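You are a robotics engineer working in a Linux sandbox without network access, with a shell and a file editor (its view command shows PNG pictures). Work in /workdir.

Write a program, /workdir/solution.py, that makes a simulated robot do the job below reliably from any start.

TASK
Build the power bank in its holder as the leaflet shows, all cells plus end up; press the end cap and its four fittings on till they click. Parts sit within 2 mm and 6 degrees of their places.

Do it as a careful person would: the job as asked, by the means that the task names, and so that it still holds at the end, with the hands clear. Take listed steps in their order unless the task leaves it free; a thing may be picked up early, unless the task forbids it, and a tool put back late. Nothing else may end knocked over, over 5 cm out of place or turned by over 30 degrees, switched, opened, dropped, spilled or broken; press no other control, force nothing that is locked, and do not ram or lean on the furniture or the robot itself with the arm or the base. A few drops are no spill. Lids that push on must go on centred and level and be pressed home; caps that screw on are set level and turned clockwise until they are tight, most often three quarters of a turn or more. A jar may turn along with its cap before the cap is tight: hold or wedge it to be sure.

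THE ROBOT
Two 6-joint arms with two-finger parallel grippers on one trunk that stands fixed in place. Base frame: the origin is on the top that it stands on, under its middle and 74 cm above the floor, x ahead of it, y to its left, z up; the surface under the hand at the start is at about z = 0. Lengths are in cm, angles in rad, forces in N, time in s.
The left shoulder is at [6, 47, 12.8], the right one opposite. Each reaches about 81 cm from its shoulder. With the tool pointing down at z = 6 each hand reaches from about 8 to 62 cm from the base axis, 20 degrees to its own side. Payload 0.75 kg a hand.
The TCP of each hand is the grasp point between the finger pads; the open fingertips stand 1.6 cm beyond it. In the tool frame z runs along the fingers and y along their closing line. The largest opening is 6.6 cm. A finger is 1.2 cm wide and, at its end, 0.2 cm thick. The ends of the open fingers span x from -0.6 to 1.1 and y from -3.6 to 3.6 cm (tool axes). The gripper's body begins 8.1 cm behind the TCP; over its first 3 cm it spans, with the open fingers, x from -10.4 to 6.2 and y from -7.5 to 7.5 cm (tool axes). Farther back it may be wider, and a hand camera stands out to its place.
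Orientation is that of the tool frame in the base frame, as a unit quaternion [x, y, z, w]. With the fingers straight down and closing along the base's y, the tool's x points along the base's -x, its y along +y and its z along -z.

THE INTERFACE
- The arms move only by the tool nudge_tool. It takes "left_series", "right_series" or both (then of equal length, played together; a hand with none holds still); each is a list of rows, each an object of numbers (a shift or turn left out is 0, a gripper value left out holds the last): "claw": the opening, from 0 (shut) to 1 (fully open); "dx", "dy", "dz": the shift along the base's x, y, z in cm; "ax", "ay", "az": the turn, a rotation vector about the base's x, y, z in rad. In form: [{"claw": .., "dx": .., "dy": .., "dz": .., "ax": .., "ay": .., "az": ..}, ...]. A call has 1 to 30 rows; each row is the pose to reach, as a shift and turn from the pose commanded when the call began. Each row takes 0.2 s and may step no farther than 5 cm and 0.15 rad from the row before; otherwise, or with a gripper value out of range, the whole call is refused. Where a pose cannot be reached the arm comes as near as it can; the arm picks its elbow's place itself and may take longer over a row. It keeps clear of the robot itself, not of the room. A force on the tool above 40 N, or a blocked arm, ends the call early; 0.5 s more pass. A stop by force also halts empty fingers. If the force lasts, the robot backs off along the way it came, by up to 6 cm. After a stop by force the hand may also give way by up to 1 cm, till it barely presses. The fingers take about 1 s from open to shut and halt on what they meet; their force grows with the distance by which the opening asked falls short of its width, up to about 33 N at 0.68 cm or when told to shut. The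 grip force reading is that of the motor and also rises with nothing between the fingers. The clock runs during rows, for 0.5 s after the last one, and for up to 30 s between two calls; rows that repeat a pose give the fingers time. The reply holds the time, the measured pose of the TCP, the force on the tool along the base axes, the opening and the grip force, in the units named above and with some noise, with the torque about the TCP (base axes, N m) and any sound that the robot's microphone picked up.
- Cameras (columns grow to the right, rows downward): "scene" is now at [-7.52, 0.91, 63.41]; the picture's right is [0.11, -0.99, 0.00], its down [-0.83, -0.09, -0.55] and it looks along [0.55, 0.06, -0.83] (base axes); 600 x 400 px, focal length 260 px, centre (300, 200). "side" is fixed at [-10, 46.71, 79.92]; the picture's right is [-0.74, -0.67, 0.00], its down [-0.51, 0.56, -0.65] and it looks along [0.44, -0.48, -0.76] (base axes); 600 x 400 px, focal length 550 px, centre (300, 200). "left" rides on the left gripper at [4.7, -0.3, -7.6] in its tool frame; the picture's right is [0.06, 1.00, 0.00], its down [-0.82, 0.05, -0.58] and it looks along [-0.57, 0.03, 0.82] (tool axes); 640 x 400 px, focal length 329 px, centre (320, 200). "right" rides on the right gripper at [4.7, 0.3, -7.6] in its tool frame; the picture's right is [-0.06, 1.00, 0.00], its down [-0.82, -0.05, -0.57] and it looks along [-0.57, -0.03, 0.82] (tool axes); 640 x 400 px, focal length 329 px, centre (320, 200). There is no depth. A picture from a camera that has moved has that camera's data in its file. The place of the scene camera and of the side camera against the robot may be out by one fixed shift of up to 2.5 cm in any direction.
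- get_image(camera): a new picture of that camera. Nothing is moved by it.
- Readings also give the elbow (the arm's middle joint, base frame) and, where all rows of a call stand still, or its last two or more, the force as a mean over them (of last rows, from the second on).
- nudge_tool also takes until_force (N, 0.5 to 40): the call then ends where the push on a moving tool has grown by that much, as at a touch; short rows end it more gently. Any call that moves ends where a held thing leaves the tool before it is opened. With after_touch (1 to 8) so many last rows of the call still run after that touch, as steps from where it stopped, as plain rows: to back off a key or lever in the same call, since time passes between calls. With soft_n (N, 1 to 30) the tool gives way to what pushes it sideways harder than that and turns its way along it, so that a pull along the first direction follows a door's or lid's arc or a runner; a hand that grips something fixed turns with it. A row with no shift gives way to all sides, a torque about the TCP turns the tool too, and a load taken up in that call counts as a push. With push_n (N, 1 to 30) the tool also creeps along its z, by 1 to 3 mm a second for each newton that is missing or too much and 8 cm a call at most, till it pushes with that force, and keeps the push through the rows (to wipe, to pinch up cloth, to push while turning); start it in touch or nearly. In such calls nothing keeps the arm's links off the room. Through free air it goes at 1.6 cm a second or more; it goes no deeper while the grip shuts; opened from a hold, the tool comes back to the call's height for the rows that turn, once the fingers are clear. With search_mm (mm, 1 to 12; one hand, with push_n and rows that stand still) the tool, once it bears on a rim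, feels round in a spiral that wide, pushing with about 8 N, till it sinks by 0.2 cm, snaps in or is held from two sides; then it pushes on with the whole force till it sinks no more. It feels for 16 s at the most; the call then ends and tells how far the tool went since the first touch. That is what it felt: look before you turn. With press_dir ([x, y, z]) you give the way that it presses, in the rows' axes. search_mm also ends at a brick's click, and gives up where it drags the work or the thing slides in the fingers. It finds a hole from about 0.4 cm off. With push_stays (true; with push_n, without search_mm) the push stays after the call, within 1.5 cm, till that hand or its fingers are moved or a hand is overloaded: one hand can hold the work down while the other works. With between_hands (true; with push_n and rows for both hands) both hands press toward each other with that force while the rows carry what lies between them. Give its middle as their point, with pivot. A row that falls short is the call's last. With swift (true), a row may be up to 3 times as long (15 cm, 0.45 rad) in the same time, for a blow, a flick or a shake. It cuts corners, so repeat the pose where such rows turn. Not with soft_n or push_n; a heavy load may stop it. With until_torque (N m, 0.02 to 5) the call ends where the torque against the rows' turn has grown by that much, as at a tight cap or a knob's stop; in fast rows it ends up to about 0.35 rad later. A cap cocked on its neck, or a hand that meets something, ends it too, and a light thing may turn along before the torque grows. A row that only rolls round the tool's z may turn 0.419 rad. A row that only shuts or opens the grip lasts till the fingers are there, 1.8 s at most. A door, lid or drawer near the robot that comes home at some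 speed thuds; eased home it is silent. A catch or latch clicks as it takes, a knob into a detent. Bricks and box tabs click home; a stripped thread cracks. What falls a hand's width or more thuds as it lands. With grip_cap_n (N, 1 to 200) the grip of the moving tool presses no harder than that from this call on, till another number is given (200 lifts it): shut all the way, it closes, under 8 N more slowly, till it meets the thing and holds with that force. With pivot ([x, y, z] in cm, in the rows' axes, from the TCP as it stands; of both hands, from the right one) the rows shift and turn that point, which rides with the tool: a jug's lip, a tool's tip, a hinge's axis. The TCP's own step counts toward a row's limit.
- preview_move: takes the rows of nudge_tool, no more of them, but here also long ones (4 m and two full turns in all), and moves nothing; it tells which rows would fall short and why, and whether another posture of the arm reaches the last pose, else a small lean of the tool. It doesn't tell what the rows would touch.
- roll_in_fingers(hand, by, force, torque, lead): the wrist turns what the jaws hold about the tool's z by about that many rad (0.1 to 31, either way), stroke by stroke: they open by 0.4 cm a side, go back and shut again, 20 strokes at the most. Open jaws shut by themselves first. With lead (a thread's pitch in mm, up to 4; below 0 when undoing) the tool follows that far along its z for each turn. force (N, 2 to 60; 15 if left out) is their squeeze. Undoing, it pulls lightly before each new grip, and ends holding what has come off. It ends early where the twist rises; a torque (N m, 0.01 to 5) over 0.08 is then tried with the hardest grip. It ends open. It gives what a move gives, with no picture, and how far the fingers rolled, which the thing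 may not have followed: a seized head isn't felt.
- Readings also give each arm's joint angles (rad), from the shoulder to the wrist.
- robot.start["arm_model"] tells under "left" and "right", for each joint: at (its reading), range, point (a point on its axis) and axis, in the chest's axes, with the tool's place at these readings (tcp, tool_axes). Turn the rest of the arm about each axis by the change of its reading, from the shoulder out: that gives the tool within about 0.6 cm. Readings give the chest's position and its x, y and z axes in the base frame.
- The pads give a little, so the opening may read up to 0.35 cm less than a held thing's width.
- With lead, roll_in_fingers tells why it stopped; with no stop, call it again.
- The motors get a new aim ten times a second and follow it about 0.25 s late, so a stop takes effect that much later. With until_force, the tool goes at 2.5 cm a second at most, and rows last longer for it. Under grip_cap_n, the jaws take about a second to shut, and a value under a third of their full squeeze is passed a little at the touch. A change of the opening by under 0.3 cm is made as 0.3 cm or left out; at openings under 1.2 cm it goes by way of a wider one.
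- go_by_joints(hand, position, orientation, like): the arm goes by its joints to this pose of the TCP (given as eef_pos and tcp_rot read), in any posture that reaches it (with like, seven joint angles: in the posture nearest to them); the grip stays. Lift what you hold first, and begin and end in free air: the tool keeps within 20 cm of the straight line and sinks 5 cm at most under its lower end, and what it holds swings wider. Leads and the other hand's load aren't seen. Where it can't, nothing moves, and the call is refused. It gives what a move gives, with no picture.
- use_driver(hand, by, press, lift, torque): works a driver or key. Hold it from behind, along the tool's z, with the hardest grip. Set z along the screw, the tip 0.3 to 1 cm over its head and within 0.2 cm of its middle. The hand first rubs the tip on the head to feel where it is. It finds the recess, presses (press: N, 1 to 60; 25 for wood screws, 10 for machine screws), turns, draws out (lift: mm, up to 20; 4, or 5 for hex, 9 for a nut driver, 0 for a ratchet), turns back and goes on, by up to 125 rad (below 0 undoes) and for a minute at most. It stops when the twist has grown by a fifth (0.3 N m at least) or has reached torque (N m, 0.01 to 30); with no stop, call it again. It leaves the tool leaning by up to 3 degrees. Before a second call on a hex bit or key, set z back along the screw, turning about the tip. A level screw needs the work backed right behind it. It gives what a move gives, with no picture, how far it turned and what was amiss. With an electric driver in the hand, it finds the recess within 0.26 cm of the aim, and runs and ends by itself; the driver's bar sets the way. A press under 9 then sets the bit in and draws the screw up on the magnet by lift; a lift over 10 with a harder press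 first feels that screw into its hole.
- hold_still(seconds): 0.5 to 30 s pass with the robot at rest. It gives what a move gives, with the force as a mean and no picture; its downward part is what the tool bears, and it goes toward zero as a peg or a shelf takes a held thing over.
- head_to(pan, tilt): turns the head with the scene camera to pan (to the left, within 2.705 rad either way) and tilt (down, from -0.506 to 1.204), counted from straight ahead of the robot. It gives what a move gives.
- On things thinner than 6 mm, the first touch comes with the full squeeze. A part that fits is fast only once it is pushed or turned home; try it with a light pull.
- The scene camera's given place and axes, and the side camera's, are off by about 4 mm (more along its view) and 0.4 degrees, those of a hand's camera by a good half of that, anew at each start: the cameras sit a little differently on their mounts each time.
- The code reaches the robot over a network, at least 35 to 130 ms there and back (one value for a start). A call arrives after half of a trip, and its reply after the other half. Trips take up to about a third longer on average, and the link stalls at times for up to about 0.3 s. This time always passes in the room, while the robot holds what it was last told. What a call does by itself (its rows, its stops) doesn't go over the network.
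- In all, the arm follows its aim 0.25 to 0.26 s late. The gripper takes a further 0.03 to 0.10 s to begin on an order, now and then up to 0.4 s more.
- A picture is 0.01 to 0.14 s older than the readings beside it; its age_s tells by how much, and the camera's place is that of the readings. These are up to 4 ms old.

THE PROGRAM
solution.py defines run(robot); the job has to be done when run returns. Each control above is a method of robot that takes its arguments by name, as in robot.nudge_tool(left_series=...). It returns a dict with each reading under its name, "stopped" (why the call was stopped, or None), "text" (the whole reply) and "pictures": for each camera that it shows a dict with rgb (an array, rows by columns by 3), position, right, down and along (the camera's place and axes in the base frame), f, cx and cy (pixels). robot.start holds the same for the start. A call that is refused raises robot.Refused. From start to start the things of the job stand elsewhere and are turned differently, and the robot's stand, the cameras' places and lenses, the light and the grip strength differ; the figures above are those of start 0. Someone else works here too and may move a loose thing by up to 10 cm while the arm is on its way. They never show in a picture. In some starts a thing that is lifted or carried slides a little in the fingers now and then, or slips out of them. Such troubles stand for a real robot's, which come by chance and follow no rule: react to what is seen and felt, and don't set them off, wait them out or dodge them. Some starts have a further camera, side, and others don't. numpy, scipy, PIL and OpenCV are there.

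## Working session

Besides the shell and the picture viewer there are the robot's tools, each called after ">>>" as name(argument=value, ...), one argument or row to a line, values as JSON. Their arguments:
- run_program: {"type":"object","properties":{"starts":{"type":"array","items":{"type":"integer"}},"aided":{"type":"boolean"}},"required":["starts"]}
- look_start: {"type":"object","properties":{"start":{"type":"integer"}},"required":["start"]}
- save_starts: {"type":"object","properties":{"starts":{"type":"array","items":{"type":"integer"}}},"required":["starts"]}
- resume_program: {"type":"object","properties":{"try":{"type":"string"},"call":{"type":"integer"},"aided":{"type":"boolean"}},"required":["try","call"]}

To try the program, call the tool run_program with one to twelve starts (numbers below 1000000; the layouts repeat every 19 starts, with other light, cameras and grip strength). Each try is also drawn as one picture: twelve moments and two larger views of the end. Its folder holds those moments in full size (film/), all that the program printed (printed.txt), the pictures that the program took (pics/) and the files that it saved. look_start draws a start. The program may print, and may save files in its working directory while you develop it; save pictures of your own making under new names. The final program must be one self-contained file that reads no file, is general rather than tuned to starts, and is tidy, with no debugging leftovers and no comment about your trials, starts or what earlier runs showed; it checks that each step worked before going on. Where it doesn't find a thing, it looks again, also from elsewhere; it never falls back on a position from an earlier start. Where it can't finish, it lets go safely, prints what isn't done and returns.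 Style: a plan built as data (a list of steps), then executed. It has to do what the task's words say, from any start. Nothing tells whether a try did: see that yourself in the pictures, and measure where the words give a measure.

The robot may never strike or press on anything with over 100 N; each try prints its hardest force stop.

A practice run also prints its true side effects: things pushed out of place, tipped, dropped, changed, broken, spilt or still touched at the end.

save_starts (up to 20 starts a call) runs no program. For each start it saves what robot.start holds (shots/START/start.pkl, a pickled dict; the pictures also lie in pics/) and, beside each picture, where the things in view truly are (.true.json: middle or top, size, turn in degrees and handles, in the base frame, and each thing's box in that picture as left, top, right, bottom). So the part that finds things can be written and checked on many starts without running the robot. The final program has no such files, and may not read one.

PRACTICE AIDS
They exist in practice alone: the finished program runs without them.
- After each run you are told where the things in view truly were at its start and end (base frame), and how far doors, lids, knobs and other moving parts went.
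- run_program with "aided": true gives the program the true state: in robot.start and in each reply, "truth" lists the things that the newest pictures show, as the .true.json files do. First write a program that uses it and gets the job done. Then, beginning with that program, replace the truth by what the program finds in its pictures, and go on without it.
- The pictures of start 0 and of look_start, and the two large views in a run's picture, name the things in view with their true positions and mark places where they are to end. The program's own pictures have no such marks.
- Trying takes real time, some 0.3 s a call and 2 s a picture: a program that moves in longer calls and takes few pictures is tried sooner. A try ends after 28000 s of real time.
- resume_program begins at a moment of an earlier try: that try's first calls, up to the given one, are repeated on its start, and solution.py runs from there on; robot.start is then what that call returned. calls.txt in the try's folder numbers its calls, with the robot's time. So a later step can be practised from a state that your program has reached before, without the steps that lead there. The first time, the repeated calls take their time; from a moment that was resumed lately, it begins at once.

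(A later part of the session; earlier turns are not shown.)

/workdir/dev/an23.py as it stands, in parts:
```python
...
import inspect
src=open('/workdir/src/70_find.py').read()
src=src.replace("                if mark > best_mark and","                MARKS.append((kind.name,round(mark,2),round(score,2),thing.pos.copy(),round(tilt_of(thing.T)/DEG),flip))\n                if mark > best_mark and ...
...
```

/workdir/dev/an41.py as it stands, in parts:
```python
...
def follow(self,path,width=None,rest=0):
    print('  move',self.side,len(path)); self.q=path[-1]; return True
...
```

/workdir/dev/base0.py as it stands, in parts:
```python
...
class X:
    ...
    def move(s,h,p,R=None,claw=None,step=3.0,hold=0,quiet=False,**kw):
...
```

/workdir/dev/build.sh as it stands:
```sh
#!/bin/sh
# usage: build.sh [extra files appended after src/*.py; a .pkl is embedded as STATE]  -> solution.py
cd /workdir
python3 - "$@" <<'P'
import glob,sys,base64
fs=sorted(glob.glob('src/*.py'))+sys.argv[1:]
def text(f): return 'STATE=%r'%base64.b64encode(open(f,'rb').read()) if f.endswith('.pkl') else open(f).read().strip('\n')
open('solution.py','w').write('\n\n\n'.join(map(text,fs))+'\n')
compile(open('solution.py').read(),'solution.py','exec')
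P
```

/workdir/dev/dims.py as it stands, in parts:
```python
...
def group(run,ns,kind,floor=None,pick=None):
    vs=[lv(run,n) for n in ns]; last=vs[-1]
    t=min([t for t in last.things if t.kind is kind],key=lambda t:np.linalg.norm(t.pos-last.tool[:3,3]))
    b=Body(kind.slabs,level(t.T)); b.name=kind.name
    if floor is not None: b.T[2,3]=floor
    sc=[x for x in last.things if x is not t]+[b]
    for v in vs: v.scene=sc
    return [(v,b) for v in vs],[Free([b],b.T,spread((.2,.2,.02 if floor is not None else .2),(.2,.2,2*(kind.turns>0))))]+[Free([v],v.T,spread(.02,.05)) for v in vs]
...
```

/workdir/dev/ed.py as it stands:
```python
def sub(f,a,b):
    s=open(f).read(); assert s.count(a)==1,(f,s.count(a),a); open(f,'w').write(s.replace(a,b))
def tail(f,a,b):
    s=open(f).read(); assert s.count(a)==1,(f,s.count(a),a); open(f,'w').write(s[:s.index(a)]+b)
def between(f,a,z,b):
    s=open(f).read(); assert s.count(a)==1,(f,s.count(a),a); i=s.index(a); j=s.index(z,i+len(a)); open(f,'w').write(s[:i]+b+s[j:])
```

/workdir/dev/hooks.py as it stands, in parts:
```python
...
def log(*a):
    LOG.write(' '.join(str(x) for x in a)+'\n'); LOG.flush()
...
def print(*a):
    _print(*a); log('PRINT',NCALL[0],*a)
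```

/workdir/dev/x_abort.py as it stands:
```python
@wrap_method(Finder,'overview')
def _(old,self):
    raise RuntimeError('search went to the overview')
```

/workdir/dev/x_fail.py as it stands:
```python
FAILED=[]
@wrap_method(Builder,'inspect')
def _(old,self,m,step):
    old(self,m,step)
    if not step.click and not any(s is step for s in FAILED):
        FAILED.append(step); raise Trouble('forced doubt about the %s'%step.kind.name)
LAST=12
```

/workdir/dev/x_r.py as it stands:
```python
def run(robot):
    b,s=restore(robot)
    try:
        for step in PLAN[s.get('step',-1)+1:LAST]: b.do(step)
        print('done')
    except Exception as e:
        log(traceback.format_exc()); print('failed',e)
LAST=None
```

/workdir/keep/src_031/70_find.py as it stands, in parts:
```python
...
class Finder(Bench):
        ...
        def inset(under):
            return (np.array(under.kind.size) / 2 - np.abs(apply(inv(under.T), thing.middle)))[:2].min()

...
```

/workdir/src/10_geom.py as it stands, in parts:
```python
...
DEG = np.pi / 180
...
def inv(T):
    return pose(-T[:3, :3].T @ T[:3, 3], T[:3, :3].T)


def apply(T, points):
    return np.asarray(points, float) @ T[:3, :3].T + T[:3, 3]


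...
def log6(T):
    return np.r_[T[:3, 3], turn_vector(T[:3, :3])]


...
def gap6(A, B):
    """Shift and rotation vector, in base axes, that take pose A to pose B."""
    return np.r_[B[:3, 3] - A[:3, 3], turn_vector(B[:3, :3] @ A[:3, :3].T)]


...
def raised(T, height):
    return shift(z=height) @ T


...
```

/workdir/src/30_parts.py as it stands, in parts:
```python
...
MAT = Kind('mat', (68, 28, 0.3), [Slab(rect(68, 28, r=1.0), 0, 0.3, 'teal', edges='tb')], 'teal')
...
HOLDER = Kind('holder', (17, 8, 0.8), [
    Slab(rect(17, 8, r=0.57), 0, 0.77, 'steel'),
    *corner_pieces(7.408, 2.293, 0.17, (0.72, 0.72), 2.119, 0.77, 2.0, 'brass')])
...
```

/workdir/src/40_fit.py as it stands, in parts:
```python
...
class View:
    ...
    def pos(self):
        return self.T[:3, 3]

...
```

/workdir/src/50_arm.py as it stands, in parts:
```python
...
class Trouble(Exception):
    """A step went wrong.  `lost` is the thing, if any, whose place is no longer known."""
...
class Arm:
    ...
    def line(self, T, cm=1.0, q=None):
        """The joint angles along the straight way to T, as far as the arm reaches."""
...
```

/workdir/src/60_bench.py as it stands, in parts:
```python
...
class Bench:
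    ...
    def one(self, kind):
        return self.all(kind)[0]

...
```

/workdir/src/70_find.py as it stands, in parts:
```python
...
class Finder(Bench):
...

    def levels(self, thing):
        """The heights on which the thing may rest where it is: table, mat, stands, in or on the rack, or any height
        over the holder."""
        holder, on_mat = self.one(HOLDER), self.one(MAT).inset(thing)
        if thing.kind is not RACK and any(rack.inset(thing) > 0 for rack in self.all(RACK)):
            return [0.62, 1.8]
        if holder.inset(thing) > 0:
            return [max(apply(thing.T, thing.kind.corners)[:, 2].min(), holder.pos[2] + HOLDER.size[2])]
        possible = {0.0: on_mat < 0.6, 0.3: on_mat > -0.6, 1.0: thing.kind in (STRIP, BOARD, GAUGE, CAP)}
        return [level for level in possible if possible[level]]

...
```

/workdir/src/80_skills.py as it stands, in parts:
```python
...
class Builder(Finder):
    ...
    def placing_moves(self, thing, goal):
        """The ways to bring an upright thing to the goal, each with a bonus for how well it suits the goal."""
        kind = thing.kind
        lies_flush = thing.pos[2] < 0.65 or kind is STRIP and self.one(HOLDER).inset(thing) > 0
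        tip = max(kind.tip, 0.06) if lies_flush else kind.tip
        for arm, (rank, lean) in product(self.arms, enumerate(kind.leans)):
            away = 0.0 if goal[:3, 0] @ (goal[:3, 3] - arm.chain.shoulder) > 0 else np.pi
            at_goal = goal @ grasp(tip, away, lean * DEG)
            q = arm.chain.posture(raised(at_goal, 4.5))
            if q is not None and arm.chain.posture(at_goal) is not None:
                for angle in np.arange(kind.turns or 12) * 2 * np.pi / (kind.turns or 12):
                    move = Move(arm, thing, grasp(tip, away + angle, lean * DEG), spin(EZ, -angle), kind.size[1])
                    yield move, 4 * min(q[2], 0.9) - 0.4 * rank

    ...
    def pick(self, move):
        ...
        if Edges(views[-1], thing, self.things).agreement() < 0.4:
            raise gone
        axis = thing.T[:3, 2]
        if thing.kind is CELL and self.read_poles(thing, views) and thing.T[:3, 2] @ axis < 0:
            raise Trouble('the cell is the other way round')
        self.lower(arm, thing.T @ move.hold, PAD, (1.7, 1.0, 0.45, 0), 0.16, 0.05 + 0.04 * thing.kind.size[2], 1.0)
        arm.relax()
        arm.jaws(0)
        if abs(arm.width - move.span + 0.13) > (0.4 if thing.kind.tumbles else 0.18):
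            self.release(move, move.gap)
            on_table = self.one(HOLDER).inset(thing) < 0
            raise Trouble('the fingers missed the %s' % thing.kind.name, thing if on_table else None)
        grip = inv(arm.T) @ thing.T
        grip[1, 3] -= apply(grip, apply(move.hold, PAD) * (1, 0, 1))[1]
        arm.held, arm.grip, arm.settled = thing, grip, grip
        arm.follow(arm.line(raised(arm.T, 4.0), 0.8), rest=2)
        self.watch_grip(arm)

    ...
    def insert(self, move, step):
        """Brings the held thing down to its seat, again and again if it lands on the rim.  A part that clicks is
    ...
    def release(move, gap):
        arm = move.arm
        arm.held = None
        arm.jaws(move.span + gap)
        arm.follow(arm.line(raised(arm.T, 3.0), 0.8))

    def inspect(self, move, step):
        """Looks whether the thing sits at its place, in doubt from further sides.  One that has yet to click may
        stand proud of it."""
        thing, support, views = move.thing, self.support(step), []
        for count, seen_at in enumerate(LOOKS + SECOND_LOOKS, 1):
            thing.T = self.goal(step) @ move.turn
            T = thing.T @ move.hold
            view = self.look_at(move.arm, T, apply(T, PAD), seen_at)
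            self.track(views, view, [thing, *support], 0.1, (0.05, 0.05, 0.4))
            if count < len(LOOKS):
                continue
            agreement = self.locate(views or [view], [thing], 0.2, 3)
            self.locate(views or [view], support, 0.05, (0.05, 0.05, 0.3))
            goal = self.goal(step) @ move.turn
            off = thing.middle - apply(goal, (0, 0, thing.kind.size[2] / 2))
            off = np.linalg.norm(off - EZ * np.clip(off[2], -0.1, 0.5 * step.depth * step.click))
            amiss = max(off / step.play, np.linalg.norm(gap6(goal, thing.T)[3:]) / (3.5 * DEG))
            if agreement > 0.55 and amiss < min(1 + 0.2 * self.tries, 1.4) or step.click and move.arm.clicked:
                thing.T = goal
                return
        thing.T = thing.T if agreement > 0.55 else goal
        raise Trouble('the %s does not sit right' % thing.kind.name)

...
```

>>> resume_program(
  try="033_start126",
  call=707,
)

```text
start 126: the program ran to its end; ended at 1344 s after 273 calls; force stops 0; side effects: pb gauge is still touched; picture: runs/034_start126/film.png
truly, at the start (base frame, cm): purple cell middle [15.6, 12.4, 3.3], turned -88.0 degrees; purple cell middle [26.6, 16.0, 3.9], turned -90.0 degrees; purple cell middle [22.8, 6.0, 3.6], turned 177.0 degrees; purple cell middle [37.3, 36.4, 0.9], turned 179.0 degrees; purple cell middle [32.0, 16.0, 3.9], turned -90.0 degrees; purple cell middle [32.0, 11.8, 3.9], turned -90.0 degrees; orange cell spacer middle [39.8, 23.5, 1.0], turned -88.0 degrees; contact strip middle [45.8, 23.5, 1.1], turned -92.0 degrees; green charge board middle [39.8, 7.5, 1.4], turned -88.0 degrees; charge gauge middle [45.8, 7.5, 1.3], turned -90.0 degrees; blue aluminium sleeve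 middle [46.6, -15.9, 3.8], turned 116.0 degrees; white end cap middle [37.8, -21.5, 1.5], turned -90.0 degrees; rubber port cover middle [23.3, -3.9, 0.9], turned 108.0 degrees; rubber port cover middle [24.2, -20.6, 0.9], turned -74.0 degrees; red power button middle [9.7, -1.4, 0.6], turned -27.0 degrees; yellow torch lens middle [23.6, -9.0, 0.9], turned 0.0 degrees
truly, at the end (base frame, cm): purple cell middle [30.3, 1.5, 4.7], turned -81.0 degrees; purple cell middle [30.3, -0.5, 4.7], turned -112.0 degrees; purple cell middle [30.4, -6.7, 4.7], turned -176.0 degrees; purple cell middle [30.3, 3.6, 4.7], turned -47.0 degrees; purple cell middle [30.4, -4.6, 4.7], turned -114.0 degrees; purple cell middle [30.3, -2.6, 4.7], turned -112.0 degrees; orange cell spacer middle [30.3, -1.6, 8.0], turned -89.0 degrees; contact strip middle [30.4, -1.6, 8.3], turned -89.0 degrees; green charge board middle [39.4, 4.0, 1.4], turned -81.0 degrees; charge gauge middle [7.8, -12.4, 4.1], turned 42.0 degrees; blue aluminium sleeve middle [46.6, -15.9, 3.8], turned 116.0 degrees; white end cap middle [37.8, -21.5, 1.5], turned -90.0 degrees; rubber port cover middle [23.3, -3.9, 0.9], turned 108.0 degrees; rubber port cover middle [24.2, -20.6, 0.9], turned -74.0 degrees; red power button middle [9.7, -1.4, 0.6], turned -27.0 degrees; yellow torch lens middle [23.6, -9.0, 0.9], turned 0.0 degrees
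forced doubt about the gauge; trying again
the place for the gauge cannot be seen; trying again
the place for the gauge cannot be seen; trying again
the gauge has slipped in the fingers; trying again
the place for the gauge cannot be seen; trying again
the place for the gauge cannot be seen; trying again
the place for the gauge cannot be seen; trying again
the gauge has slipped in the fingers; trying again
failed too many tries have failed
```

```bash
cd /workdir && grep -v "creep\|stops so far\|EXAMINE" runs/034_start126/log.txt | cut -c1-150 | head -30; wc -l runs/033_start126/calls.txt; sed -n '505,512p;703,710p' runs/033_start126/calls.txt | cut -c1-140; head -3 runs/033_start126/calls.txt | cut -c1-200
```

```text
STEP 9 gauge 708 time 144 cpu 1
 PICK 708 gauge left [45.91  7.86  1.31] tilt 0 gap 1.4 tool z [ 0.   -0.1  -0.99]
  locate 711 gauge agree 0.72 moved [ 0.1 -3.3  0. ] mm [ 0.   0.  -0.6] deg at [45.92  7.53  1.01] tilt 0.1
  locate 713 gauge agree 0.74 moved [-0.5  0.4  0.9] mm [ 0.2 -0.  -0.1] deg at [45.87  7.57  1.1 ] tilt 0.2
  locate 713 gauge agree 0.76 moved [0.1 0.9 1. ] mm [ 3.8 -0.6 -0.1] deg at [45.88  7.67  1.2 ] tilt 4.0
  locate 713 gauge agree 0.74 moved [0.2 0.2 0.4] mm [ 0.  -0.   0.1] deg at [45.87  7.54  1.04] tilt 0.0
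  locate 716 gauge agree 0.67 moved [0.1 0.  0.3] mm [ 0.1 -0.   0.2] deg at [45.88  7.54  1.06] tilt 0.1
  jaws [ 0.3 -0.2  0.2] mm [-0.2 -0.  -0. ] deg w 1.08
  grip 724 True agree 0.79 moved [ 2.8  0.1 -0.3] mm [ 0.  1. -0.] deg w 1.08
  tips in part [0.39 0.52]
  grip 726 True agree 0.93 moved [ 0.1  0.  -0.1] mm [ 0.1 -0.1 -0.1] deg w 1.08
  locate 726 board agree 0.74 moved [-0.2 -0.4 -0. ] mm [-0. -0.  0.] deg at [30.46 -1.36  8.42] tilt 0.1
  grip 728 True agree 0.97 moved [-0. -0. -0.] mm [-0.  0.  0.] deg w 1.08
  locate 728 board agree 0.74 moved [0.2 0.2 0. ] mm [ 0. -0. -0.] deg at [30.49 -1.34  8.43] tilt 0.1
  locate 728 board agree 0.73 moved [0.2 0.2 0.1] mm [ 0. -0. -0.] deg at [30.49 -1.33  8.43] tilt 0.1
  locate 728 board agree 0.73 moved [0.2 0.2 0.1] mm [ 0. -0. -0.] deg at [30.49 -1.33  8.43] tilt 0.1
  grip 731 True agree 0.88 moved [0.  0.  0.1] mm [-0.  -0.2  0. ] deg w 1.08
  locate 731 board agree 0.83 moved [ 0.2  0.1 -0.2] mm [ 0. -0. -0.] deg at [30.51 -1.33  8.4 ] tilt 0.1
  SINK 741 from [-0.   0.3  4.2] mm [-0.2  0.1 -0.1] deg rests -0.04 owed 0.46 now [-0.  -0.2 -0.4] mm [-0.9 -0.3 -0.1] deg
  jaws [-0.7  1.2  0.6] mm [ 0.3  0.3 -0. ] deg w 2.09
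  locate 746 gauge agree 0.95 moved [-0.7  0.4 -0.9] mm [-0.  0.  0.] deg at [30.45 -2.08  8.48] tilt 0.1
  locate 748 gauge agree 0.94 moved [-0.2  0.6  0.8] mm [-0. -0. -0.] deg at [30.43 -2.03  8.56] tilt 0.1
  locate 748 gauge agree 0.97 moved [0.  0.2 0.6] mm [ 0.2  0.1 -0. ] deg at [30.43 -2.01  8.62] tilt 0.2
  locate 748 board agree 0.93 moved [0. 0. 0.] mm [-0. -0.  0.] deg at [30.42 -1.22  8.4 ] tilt 0.1
RESULT gauge True [-0.1  0.   0.6] mm [-0.1  0.3 -0. ] deg
PRINT 748 forced doubt about the gauge; trying again
 PICK 748 gauge right [30.43 -2.02  8.86] tilt 0 gap 1.4 tool z [ 0. -0. -1.]
  locate 751 gauge agree 1.00 moved [-0.2  0.9 -0.2] mm [-0.  -0.   0.3] deg at [30.41 -1.94  8.55] tilt 0.2
  locate 753 gauge agree 0.99 moved [0.1 0.1 0.1] mm [-0.1  0.   0. ] deg at [30.42 -1.93  8.56] tilt 0.2
  locate 753 gauge agree 0.99 moved [-0.  -0.1  0.1] mm [-0.4  0.3 -0. ] deg at [30.42 -1.94  8.57] tilt 0.6
859 runs/033_start126/calls.txt
505 782.0 s nudge_tool
506 782.3 s get_image
507 784.6 s nudge_tool
508 785.1 s get_image
509 785.2 s get_image
510 788.7 s nudge_tool
511 788.8 s get_image
512 790.5 s nudge_tool
703 1008.5 s nudge_tool
704 1010.3 s nudge_tool
705 1010.4 s get_image
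706 1012.4 s nudge_tool
707 1012.5 s get_image
708 1017.8 s nudge_tool
709 1022.3 s nudge_tool
710 1022.4 s get_image
1 1.2 s head_to
2 3.3 s nudge_tool
3 7.5 s nudge_tool
```

View /workdir/runs/034_start126/film.png

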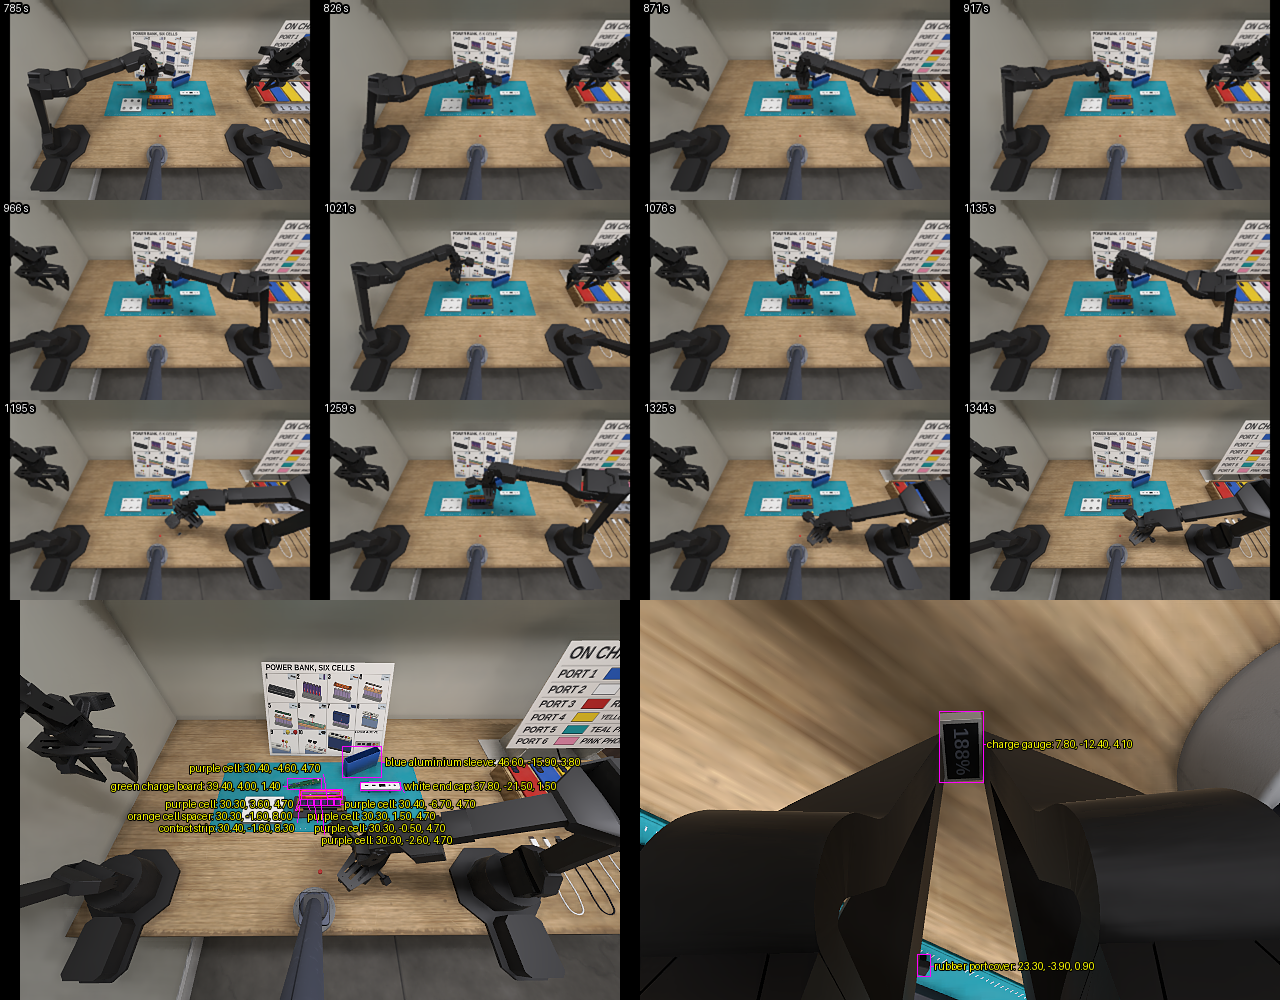

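```bash
cd /workdir && awk '/PICK 748/{p=1} p' runs/034_start126/log.txt | head -26 | cut -c1-170; ls runs/034_start126/o07[5-7]*.jpg
```

```text
 PICK 748 gauge right [30.43 -2.02  8.86] tilt 0 gap 1.4 tool z [ 0. -0. -1.]
  locate 751 gauge agree 1.00 moved [-0.2  0.9 -0.2] mm [-0.  -0.   0.3] deg at [30.41 -1.94  8.55] tilt 0.2
  locate 753 gauge agree 0.99 moved [0.1 0.1 0.1] mm [-0.1  0.   0. ] deg at [30.42 -1.93  8.56] tilt 0.2
  locate 753 gauge agree 0.99 moved [-0.  -0.1  0.1] mm [-0.4  0.3 -0. ] deg at [30.42 -1.94  8.57] tilt 0.6
  locate 753 gauge agree 0.99 moved [-0.  0.  0.] mm [-0.  0.  0.] deg at [30.42 -1.93  8.56] tilt 0.0
  locate 756 gauge agree 1.00 moved [ 0.1 -0.3  0.2] mm [-0.1 -0.  -0.1] deg at [30.43 -1.96  8.58] tilt 0.1
   creep 757 T z 12.07 err [ 1.5 -1.3 -2.9] mm [-0.1 -0.3 -0.5] deg F [3.1, 6.5, 5.9]
   creep 758 T z 11.37 err [-1.1  0.5  2.2] mm [0.4 0.3 0.2] deg F [2.6, 3.9, 6.1]
   creep 759   z 10.82 err [-1.1  0.5  0.2] mm [0.4 0.5 0.4] deg F [2.3, 4.8, 5.9]
   creep 760   z 10.37 err [-0.1  0.3 -0.1] mm [0.3 0.4 0.6] deg F [1.7, 4.7, 6.5]
  jaws [-0.3 -0.4  0.1] mm [-0.2  0.  -0. ] deg w 1.25
  grip 764 True agree 0.87 moved [ 0.3 -0.1  0.3] mm [ 0.   0.4 -0.1] deg w 1.08
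  tips in part [0.28 0.29]
  grip 766 True agree 0.94 moved [ 0. -0.  0.] mm [0.  0.3 0. ] deg w 1.08
  locate 766 board agree 0.18 moved [ 0.4 -0.3 -0. ] mm [-0.   0.   0.1] deg at [30.46 -1.26  8.4 ] tilt 0.1
  locate 766 board agree 0.30 moved [-2.  -0.8 -0. ] mm [-0.  -0.   0.1] deg at [30.22 -1.31  8.4 ] tilt 0.1
  locate 766 board agree 0.43 moved [-4.2  1.7 -0. ] mm [-0.   0.   0.1] deg at [30.   -1.06  8.4 ] tilt 0.1
  UNUSED 766
  grip 768 True agree 0.94 moved [-0.  0. -0.] mm [-0.   0.1  0. ] deg w 1.08
  locate 768 board agree 0.30 moved [-1.4  1.2  0. ] mm [-0.  -0.  -0.1] deg at [30.28 -1.11  8.41] tilt 0.1
  locate 768 board agree 0.14 moved [ 2.2  1.2 -0. ] mm [ 0.  -0.   0.1] deg at [30.64 -1.1   8.4 ] tilt 0.1
  locate 768 board agree 0.26 moved [ 5.9  5.  -0. ] mm [ 0.  -0.   0.1] deg at [31.01 -0.72  8.4 ] tilt 0.1
  UNUSED 768
  grip 771 True agree 0.86 moved [-0. -0. -0.] mm [ 0.  -0.2 -0. ] deg w 1.08
  locate 771 board agree 0.17 moved [ 0.2 -0.8 -0.2] mm [-0.   0.   0.2] deg at [30.44 -1.3   8.39] tilt 0.1
  locate 771 board agree 0.17 moved [ 0.3 -4.2 -0.3] mm [-0.  -0.   0.2] deg at [30.45 -1.64  8.37] tilt 0.1
runs/034_start126/o0751.jpg
runs/034_start126/o0753.jpg
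runs/034_start126/o0756.jpg
runs/034_start126/o0764.jpg
runs/034_start126/o0766.jpg
runs/034_start126/o0768.jpg
runs/034_start126/o0771.jpg
runs/034_start126/o0774.jpg
```

```bash
cd /workdir && cat > /tmp/e3.py <<'EOF'
import sys; sys.path.insert(0,'dev')
from ed import *
between('src/80_skills.py','''        lies_flush = ''','''        for arm, (rank, lean)''','''        tip = max(kind.tip, 0.06) if thing.pos[2] < 0.65 else kind.tip + 0.13 * self.over_holder(thing)
''')
between('src/80_skills.py','''        if abs(arm.width - move.span + 0.13)''','''        grip = inv(arm.T) @ thing.T''','''        if not -0.55 < arm.width - move.span < (0 if self.over_holder(thing) else 0.25):
            self.release(move, move.gap)
            raise Trouble('the fingers missed the %s' % thing.kind.name, None if self.over_holder(thing) else thing)
''')
sub('src/70_find.py','''    def levels(self, thing):''','''    def over_holder(self, thing):
        return self.one(HOLDER).inset(thing) > 0

    def levels(self, thing):''')
sub('src/70_find.py','''        holder, on_mat = self.one(HOLDER), self.one(MAT).inset(thing)
''','')
sub('src/70_find.py','''        if holder.inset(thing) > 0:
            return [max(apply(thing.T, thing.kind.corners)[:, 2].min(), holder.pos[2] + HOLDER.size[2])]
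''','''        if self.over_holder(thing):
            return [max(apply(thing.T, thing.kind.corners)[:, 2].min(), self.one(HOLDER).pos[2] + HOLDER.size[2])]
        on_mat = self.one(MAT).inset(thing)
''')
EOF
python3 /tmp/e3.py && sed -n '/def placing_moves/,/def shifting/p' src/80_skills.py && dev/build.sh dev/hooks.py dev/x_r.py dev/x_fail.py dev/x_abort.py runs/033_start126/s8.pkl && echo built
```

```text
    def placing_moves(self, thing, goal):
        """The ways to bring an upright thing to the goal, each with a bonus for how well it suits the goal."""
        kind = thing.kind
        tip = max(kind.tip, 0.06) if thing.pos[2] < 0.65 else kind.tip + 0.13 * self.over_holder(thing)
        for arm, (rank, lean) in product(self.arms, enumerate(kind.leans)):
            away = 0.0 if goal[:3, 0] @ (goal[:3, 3] - arm.chain.shoulder) > 0 else np.pi
            at_goal = goal @ grasp(tip, away, lean * DEG)
            q = arm.chain.posture(raised(at_goal, 4.5))
            if q is not None and arm.chain.posture(at_goal) is not None:
                for angle in np.arange(kind.turns or 12) * 2 * np.pi / (kind.turns or 12):
                    move = Move(arm, thing, grasp(tip, away + angle, lean * DEG), spin(EZ, -angle), kind.size[1])
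                    yield move, 4 * min(q[2], 0.9) - 0.4 * rank

    def shifting_moves(self, thing, righting):
built
```

>>> resume_program(
  try="033_start126",
  call=707,
)

```text
start 126: the program ran to its end; ended at 1511 s after 379 calls; force stops 0; side effects: pb sleeve is still touched; picture: runs/035_start126/film.png
truly, at the start (base frame, cm): purple cell middle [15.6, 12.4, 3.3], turned -88.0 degrees; purple cell middle [26.6, 16.0, 3.9], turned -90.0 degrees; purple cell middle [22.8, 6.0, 3.6], turned 177.0 degrees; purple cell middle [37.3, 36.4, 0.9], turned 179.0 degrees; purple cell middle [32.0, 16.0, 3.9], turned -90.0 degrees; purple cell middle [32.0, 11.8, 3.9], turned -90.0 degrees; orange cell spacer middle [39.8, 23.5, 1.0], turned -88.0 degrees; contact strip middle [45.8, 23.5, 1.1], turned -92.0 degrees; green charge board middle [39.8, 7.5, 1.4], turned -88.0 degrees; charge gauge middle [45.8, 7.5, 1.3], turned -90.0 degrees; blue aluminium sleeve middle [46.6, -15.9, 3.8], turned 116.0 degrees; white end cap middle [37.8, -21.5, 1.5], turned -90.0 degrees; rubber port cover middle [23.3, -3.9, 0.9], turned 108.0 degrees; rubber port cover middle [24.2, -20.6, 0.9], turned -74.0 degrees; red power button middle [9.7, -1.4, 0.6], turned -27.0 degrees; yellow torch lens middle [23.6, -9.0, 0.9], turned 0.0 degrees
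truly, at the end (base frame, cm): purple cell middle [30.4, 1.6, 4.7], turned -81.0 degrees; purple cell middle [30.4, -0.5, 4.7], turned -115.0 degrees; purple cell middle [30.4, -6.6, 4.7], turned -171.0 degrees; purple cell middle [30.3, 3.7, 4.7], turned -45.0 degrees; purple cell middle [30.4, -4.5, 4.7], turned -117.0 degrees; purple cell middle [30.4, -2.5, 4.7], turned -115.0 degrees; orange cell spacer middle [35.4, 1.1, 1.4], turned -87.0 degrees; green charge board middle [37.4, 0.9, 0.8], turned -84.0 degrees; blue aluminium sleeve middle [30.7, -1.7, 14.4], turned -89.0 degrees; white end cap middle [37.8, -21.5, 1.5], turned -90.0 degrees; rubber port cover middle [23.3, -3.9, 0.9], turned 108.0 degrees; rubber port cover middle [24.2, -20.6, 0.9], turned -74.0 degrees; red power button middle [9.7, -1.4, 0.6], turned -27.0 degrees; yellow torch lens middle [23.6, -9.0, 0.9], turned 0.0 degrees; power bank base middle [30.3, -1.5, 2.3], turned -90.0 degrees; steel bank holder middle [30.3, -1.5, 1.3], turned -90.0 degrees
forced doubt about the gauge; trying again
forced doubt about the sleeve; trying again
the place for the sleeve cannot be seen; trying again
the place for the sleeve cannot be seen; trying again
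the place for the sleeve cannot be seen; trying again
the place for the sleeve cannot be seen; trying again
the place for the sleeve cannot be seen; trying again
the place for the sleeve cannot be seen; trying again
the place for the sleeve cannot be seen; trying again
failed too many tries have failed
```

```bash
cd /workdir && python3 - <<'EOF'
import glob,re,collections,numpy as np
d=collections.defaultdict(list)
for f in glob.glob('/workdir/runs/02[7-9]_*/log.txt')+glob.glob('/workdir/runs/031_*/log.txt'):
    for l in open(f):
        m=re.match(r'RESULT (.*?) (True|False) \[(.*?)\] mm \[(.*?)\] deg',l)
        if m: d[m.group(1)].append([float(x) for x in (m.group(3)+' '+m.group(4)).split()])
for k,v in d.items():
    v=np.array(v); print('%-14s'%k,len(v),'pos',np.percentile(np.linalg.norm(v[:,:3],axis=1),[50,90,100]).round(1),'deg',np.percentile(np.linalg.norm(v[:,3:],axis=1),[50,90,100]).round(1))
EOF
cat > /tmp/e4.py <<'EOF'
import sys; sys.path.insert(0,'dev')
from ed import *
sub('src/80_skills.py','''        arm.follow(arm.line(raised(arm.T, 4.0), 0.8), rest=2)
''','''        lift = max(4.0, thing.kind.size[2] + 1.5) if self.over_holder(thing) else 4.0
        arm.follow(arm.line(raised(arm.T, lift), 0.8), rest=2)
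''')
EOF
python3 /tmp/e4.py && grep SAVED runs/035_start126/log.txt && dev/build.sh dev/hooks.py dev/x_r.py dev/x_fail.py dev/x_abort.py runs/035_start126/s9.pkl && echo built; grep -v "creep\|stops so far\|EXAMINE" runs/035_start126/log.txt | awk '/forced doubt about the sleeve/{p=1} p' | head -16 | cut -c1-150
```

```text
cell           256 pos [0.9 1.7 2.7] deg [0.6 1.  2. ]
spacer         41 pos [0.4 0.5 0.7] deg [0.3 0.7 0.8]
contact strip  41 pos [0.5 0.8 1.3] deg [1.6 2.3 2.8]
board          41 pos [0.7 1.4 2. ] deg [0.5 1.1 1.8]
gauge          40 pos [0.5 0.8 1.1] deg [0.6 1.  1.2]
sleeve         40 pos [0.7 1.3 1.6] deg [0.3 0.6 0.7]
end cap        40 pos [0.2 0.4 0.6] deg [0.2 0.7 0.9]
red button     41 pos [0.4 0.8 1. ] deg [0.5 0.7 0.9]
yellow lens    40 pos [0.5 1.1 2. ] deg [0.6 0.9 1.2]
port cover     82 pos [0.5 1.3 2.1] deg [1.5 2.6 3.4]
SAVED s9.pkl call 786
built
PRINT 839 forced doubt about the sleeve; trying again
 PICK 839 sleeve left [30.5  -1.36  5.91] tilt 0 gap 1.4 tool z [ 0.   -0.17 -0.98]
  locate 842 sleeve agree 0.93 moved [ 1.2 -1.3 -1.6] mm [-0.6 -0.8 -0.1] deg at [30.62 -1.49  2.21] tilt 1.1
  locate 844 sleeve agree 0.93 moved [-1.7  1.8  1.7] mm [0.8 0.8 0.2] deg at [30.46 -1.31  2.38] tilt 0.2
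  locate 844 sleeve agree 0.94 moved [-0.8 -0.  -0. ] mm [-0.   0.7  0. ] deg at [30.38 -1.31  2.38] tilt 0.6
  locate 844 sleeve agree 0.93 moved [0.1 0.4 0.4] mm [0.2 0.2 0. ] deg at [30.42 -1.31  2.38] tilt 0.3
  locate 847 sleeve agree 0.92 moved [0.4 0.1 0.5] mm [ 0.  -0.2  0. ] deg at [30.46 -1.3   2.43] tilt 0.3
  jaws [-0.4  0.6  0. ] mm [ 0.2  0.2 -0. ] deg w 2.81
  grip 855 True agree 0.83 moved [ 0.3 -0.  -0.4] mm [-0.1 -0.1  0. ] deg w 2.81
  tips in part [5.1  5.28]
   call 856 {} {'heard': 'thud'} F [-0.2, 0.8, -9.5]
  grip 857 True agree 0.94 moved [-0.3  0.1 -0.1] mm [ 0.2 -1.9 -0.4] deg w 2.81
  locate 857 spacer agree 0.12 moved [ 0.6 -0.  -0. ] mm [-0.  -0.  -0.1] deg at [30.56 -1.36  7.36] tilt 0.1
  locate 857 spacer agree 0.14 moved [ 1.9 -1.1  0.1] mm [0. 0. 0.] deg at [30.68 -1.47  7.37] tilt 0.1
  locate 857 spacer agree 0.16 moved [ 7.  -1.1 -0. ] mm [ 0.  0. -0.] deg at [31.19 -1.48  7.36] tilt 0.1
  UNUSED 857
```

```bash
cd /workdir && cat > /tmp/e5.py <<'EOF'
import sys; sys.path.insert(0,'dev')
from ed import *
sub('src/80_skills.py','''            amiss = max(off / step.play, np.linalg.norm(gap6(goal, thing.T)[3:]) / (3.5 * DEG))
''','''            askew = np.linalg.norm(log6(inv(goal) @ thing.T)[3:] / (7, 3.5, 3.5)) / DEG
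            amiss = max(off / step.play, askew)
''')
EOF
python3 /tmp/e5.py && dev/build.sh dev/hooks.py dev/x_r.py dev/x_fail.py dev/x_abort.py runs/035_start126/s9.pkl && echo built
```

```text
built
```

>>> resume_program(
  try="035_start126",
  call=786,
)

```text
start 126: the program ran to its end; ended at 1301 s after 171 calls; force stops 0; side effects: none; picture: runs/036_start126/film.png
truly, at the start (base frame, cm): purple cell middle [15.6, 12.4, 3.3], turned -88.0 degrees; purple cell middle [26.6, 16.0, 3.9], turned -90.0 degrees; purple cell middle [22.8, 6.0, 3.6], turned 177.0 degrees; purple cell middle [37.3, 36.4, 0.9], turned 179.0 degrees; purple cell middle [32.0, 16.0, 3.9], turned -90.0 degrees; purple cell middle [32.0, 11.8, 3.9], turned -90.0 degrees; orange cell spacer middle [39.8, 23.5, 1.0], turned -88.0 degrees; contact strip middle [45.8, 23.5, 1.1], turned -92.0 degrees; green charge board middle [39.8, 7.5, 1.4], turned -88.0 degrees; charge gauge middle [45.8, 7.5, 1.3], turned -90.0 degrees; blue aluminium sleeve middle [46.6, -15.9, 3.8], turned 116.0 degrees; white end cap middle [37.8, -21.5, 1.5], turned -90.0 degrees; rubber port cover middle [23.3, -3.9, 0.9], turned 108.0 degrees; rubber port cover middle [24.2, -20.6, 0.9], turned -74.0 degrees; red power button middle [9.7, -1.4, 0.6], turned -27.0 degrees; yellow torch lens middle [23.6, -9.0, 0.9], turned 0.0 degrees
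truly, at the end (base frame, cm): purple cell middle [30.3, 1.5, 4.7], turned -81.0 degrees; purple cell middle [30.3, -0.6, 4.7], turned -112.0 degrees; purple cell middle [30.3, -2.6, 4.7], turned -113.0 degrees; orange cell spacer middle [30.4, -1.6, 8.0], turned -90.0 degrees; green charge board middle [30.4, -1.6, 8.9], turned -90.0 degrees; charge gauge middle [30.4, -2.5, 8.9], turned -90.0 degrees; blue aluminium sleeve middle [30.4, -1.6, 6.0], turned 90.0 degrees; white end cap middle [30.3, -1.6, 9.9], turned -89.0 degrees; rubber port cover middle [23.3, -3.9, 0.9], turned 108.0 degrees; rubber port cover middle [24.2, -20.6, 0.9], turned -74.0 degrees; red power button middle [9.7, -1.4, 0.6], turned -27.0 degrees; yellow torch lens middle [23.6, -9.0, 0.9], turned 0.0 degrees; power bank base middle [30.3, -1.6, 2.3], turned -90.0 degrees; steel bank holder middle [30.3, -1.5, 1.3], turned -90.0 degrees; teal parts mat middle [35.8, -1.5, 0.5], turned -90.0 degrees; white cell rack middle [29.0, 16.4, 1.1], turned -90.0 degrees
forced doubt about the sleeve; trying again
done
```

```bash
cd /workdir && rm -rf keep/src_036 && cp -r src keep/src_036 && dev/build.sh && awk 'length>120' solution.py | wc -l && dev/build.sh dev/hooks.py && echo built && df -h /workdir | tail -1 && du -sh runs && free -m | head -2
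```

```text
0
built
/dev/vda        252G   14G   68G  17% /
13G	runs
               total        used        free      shared  buff/cache   available
Mem:            3984         442        3286          13         530        3541
```

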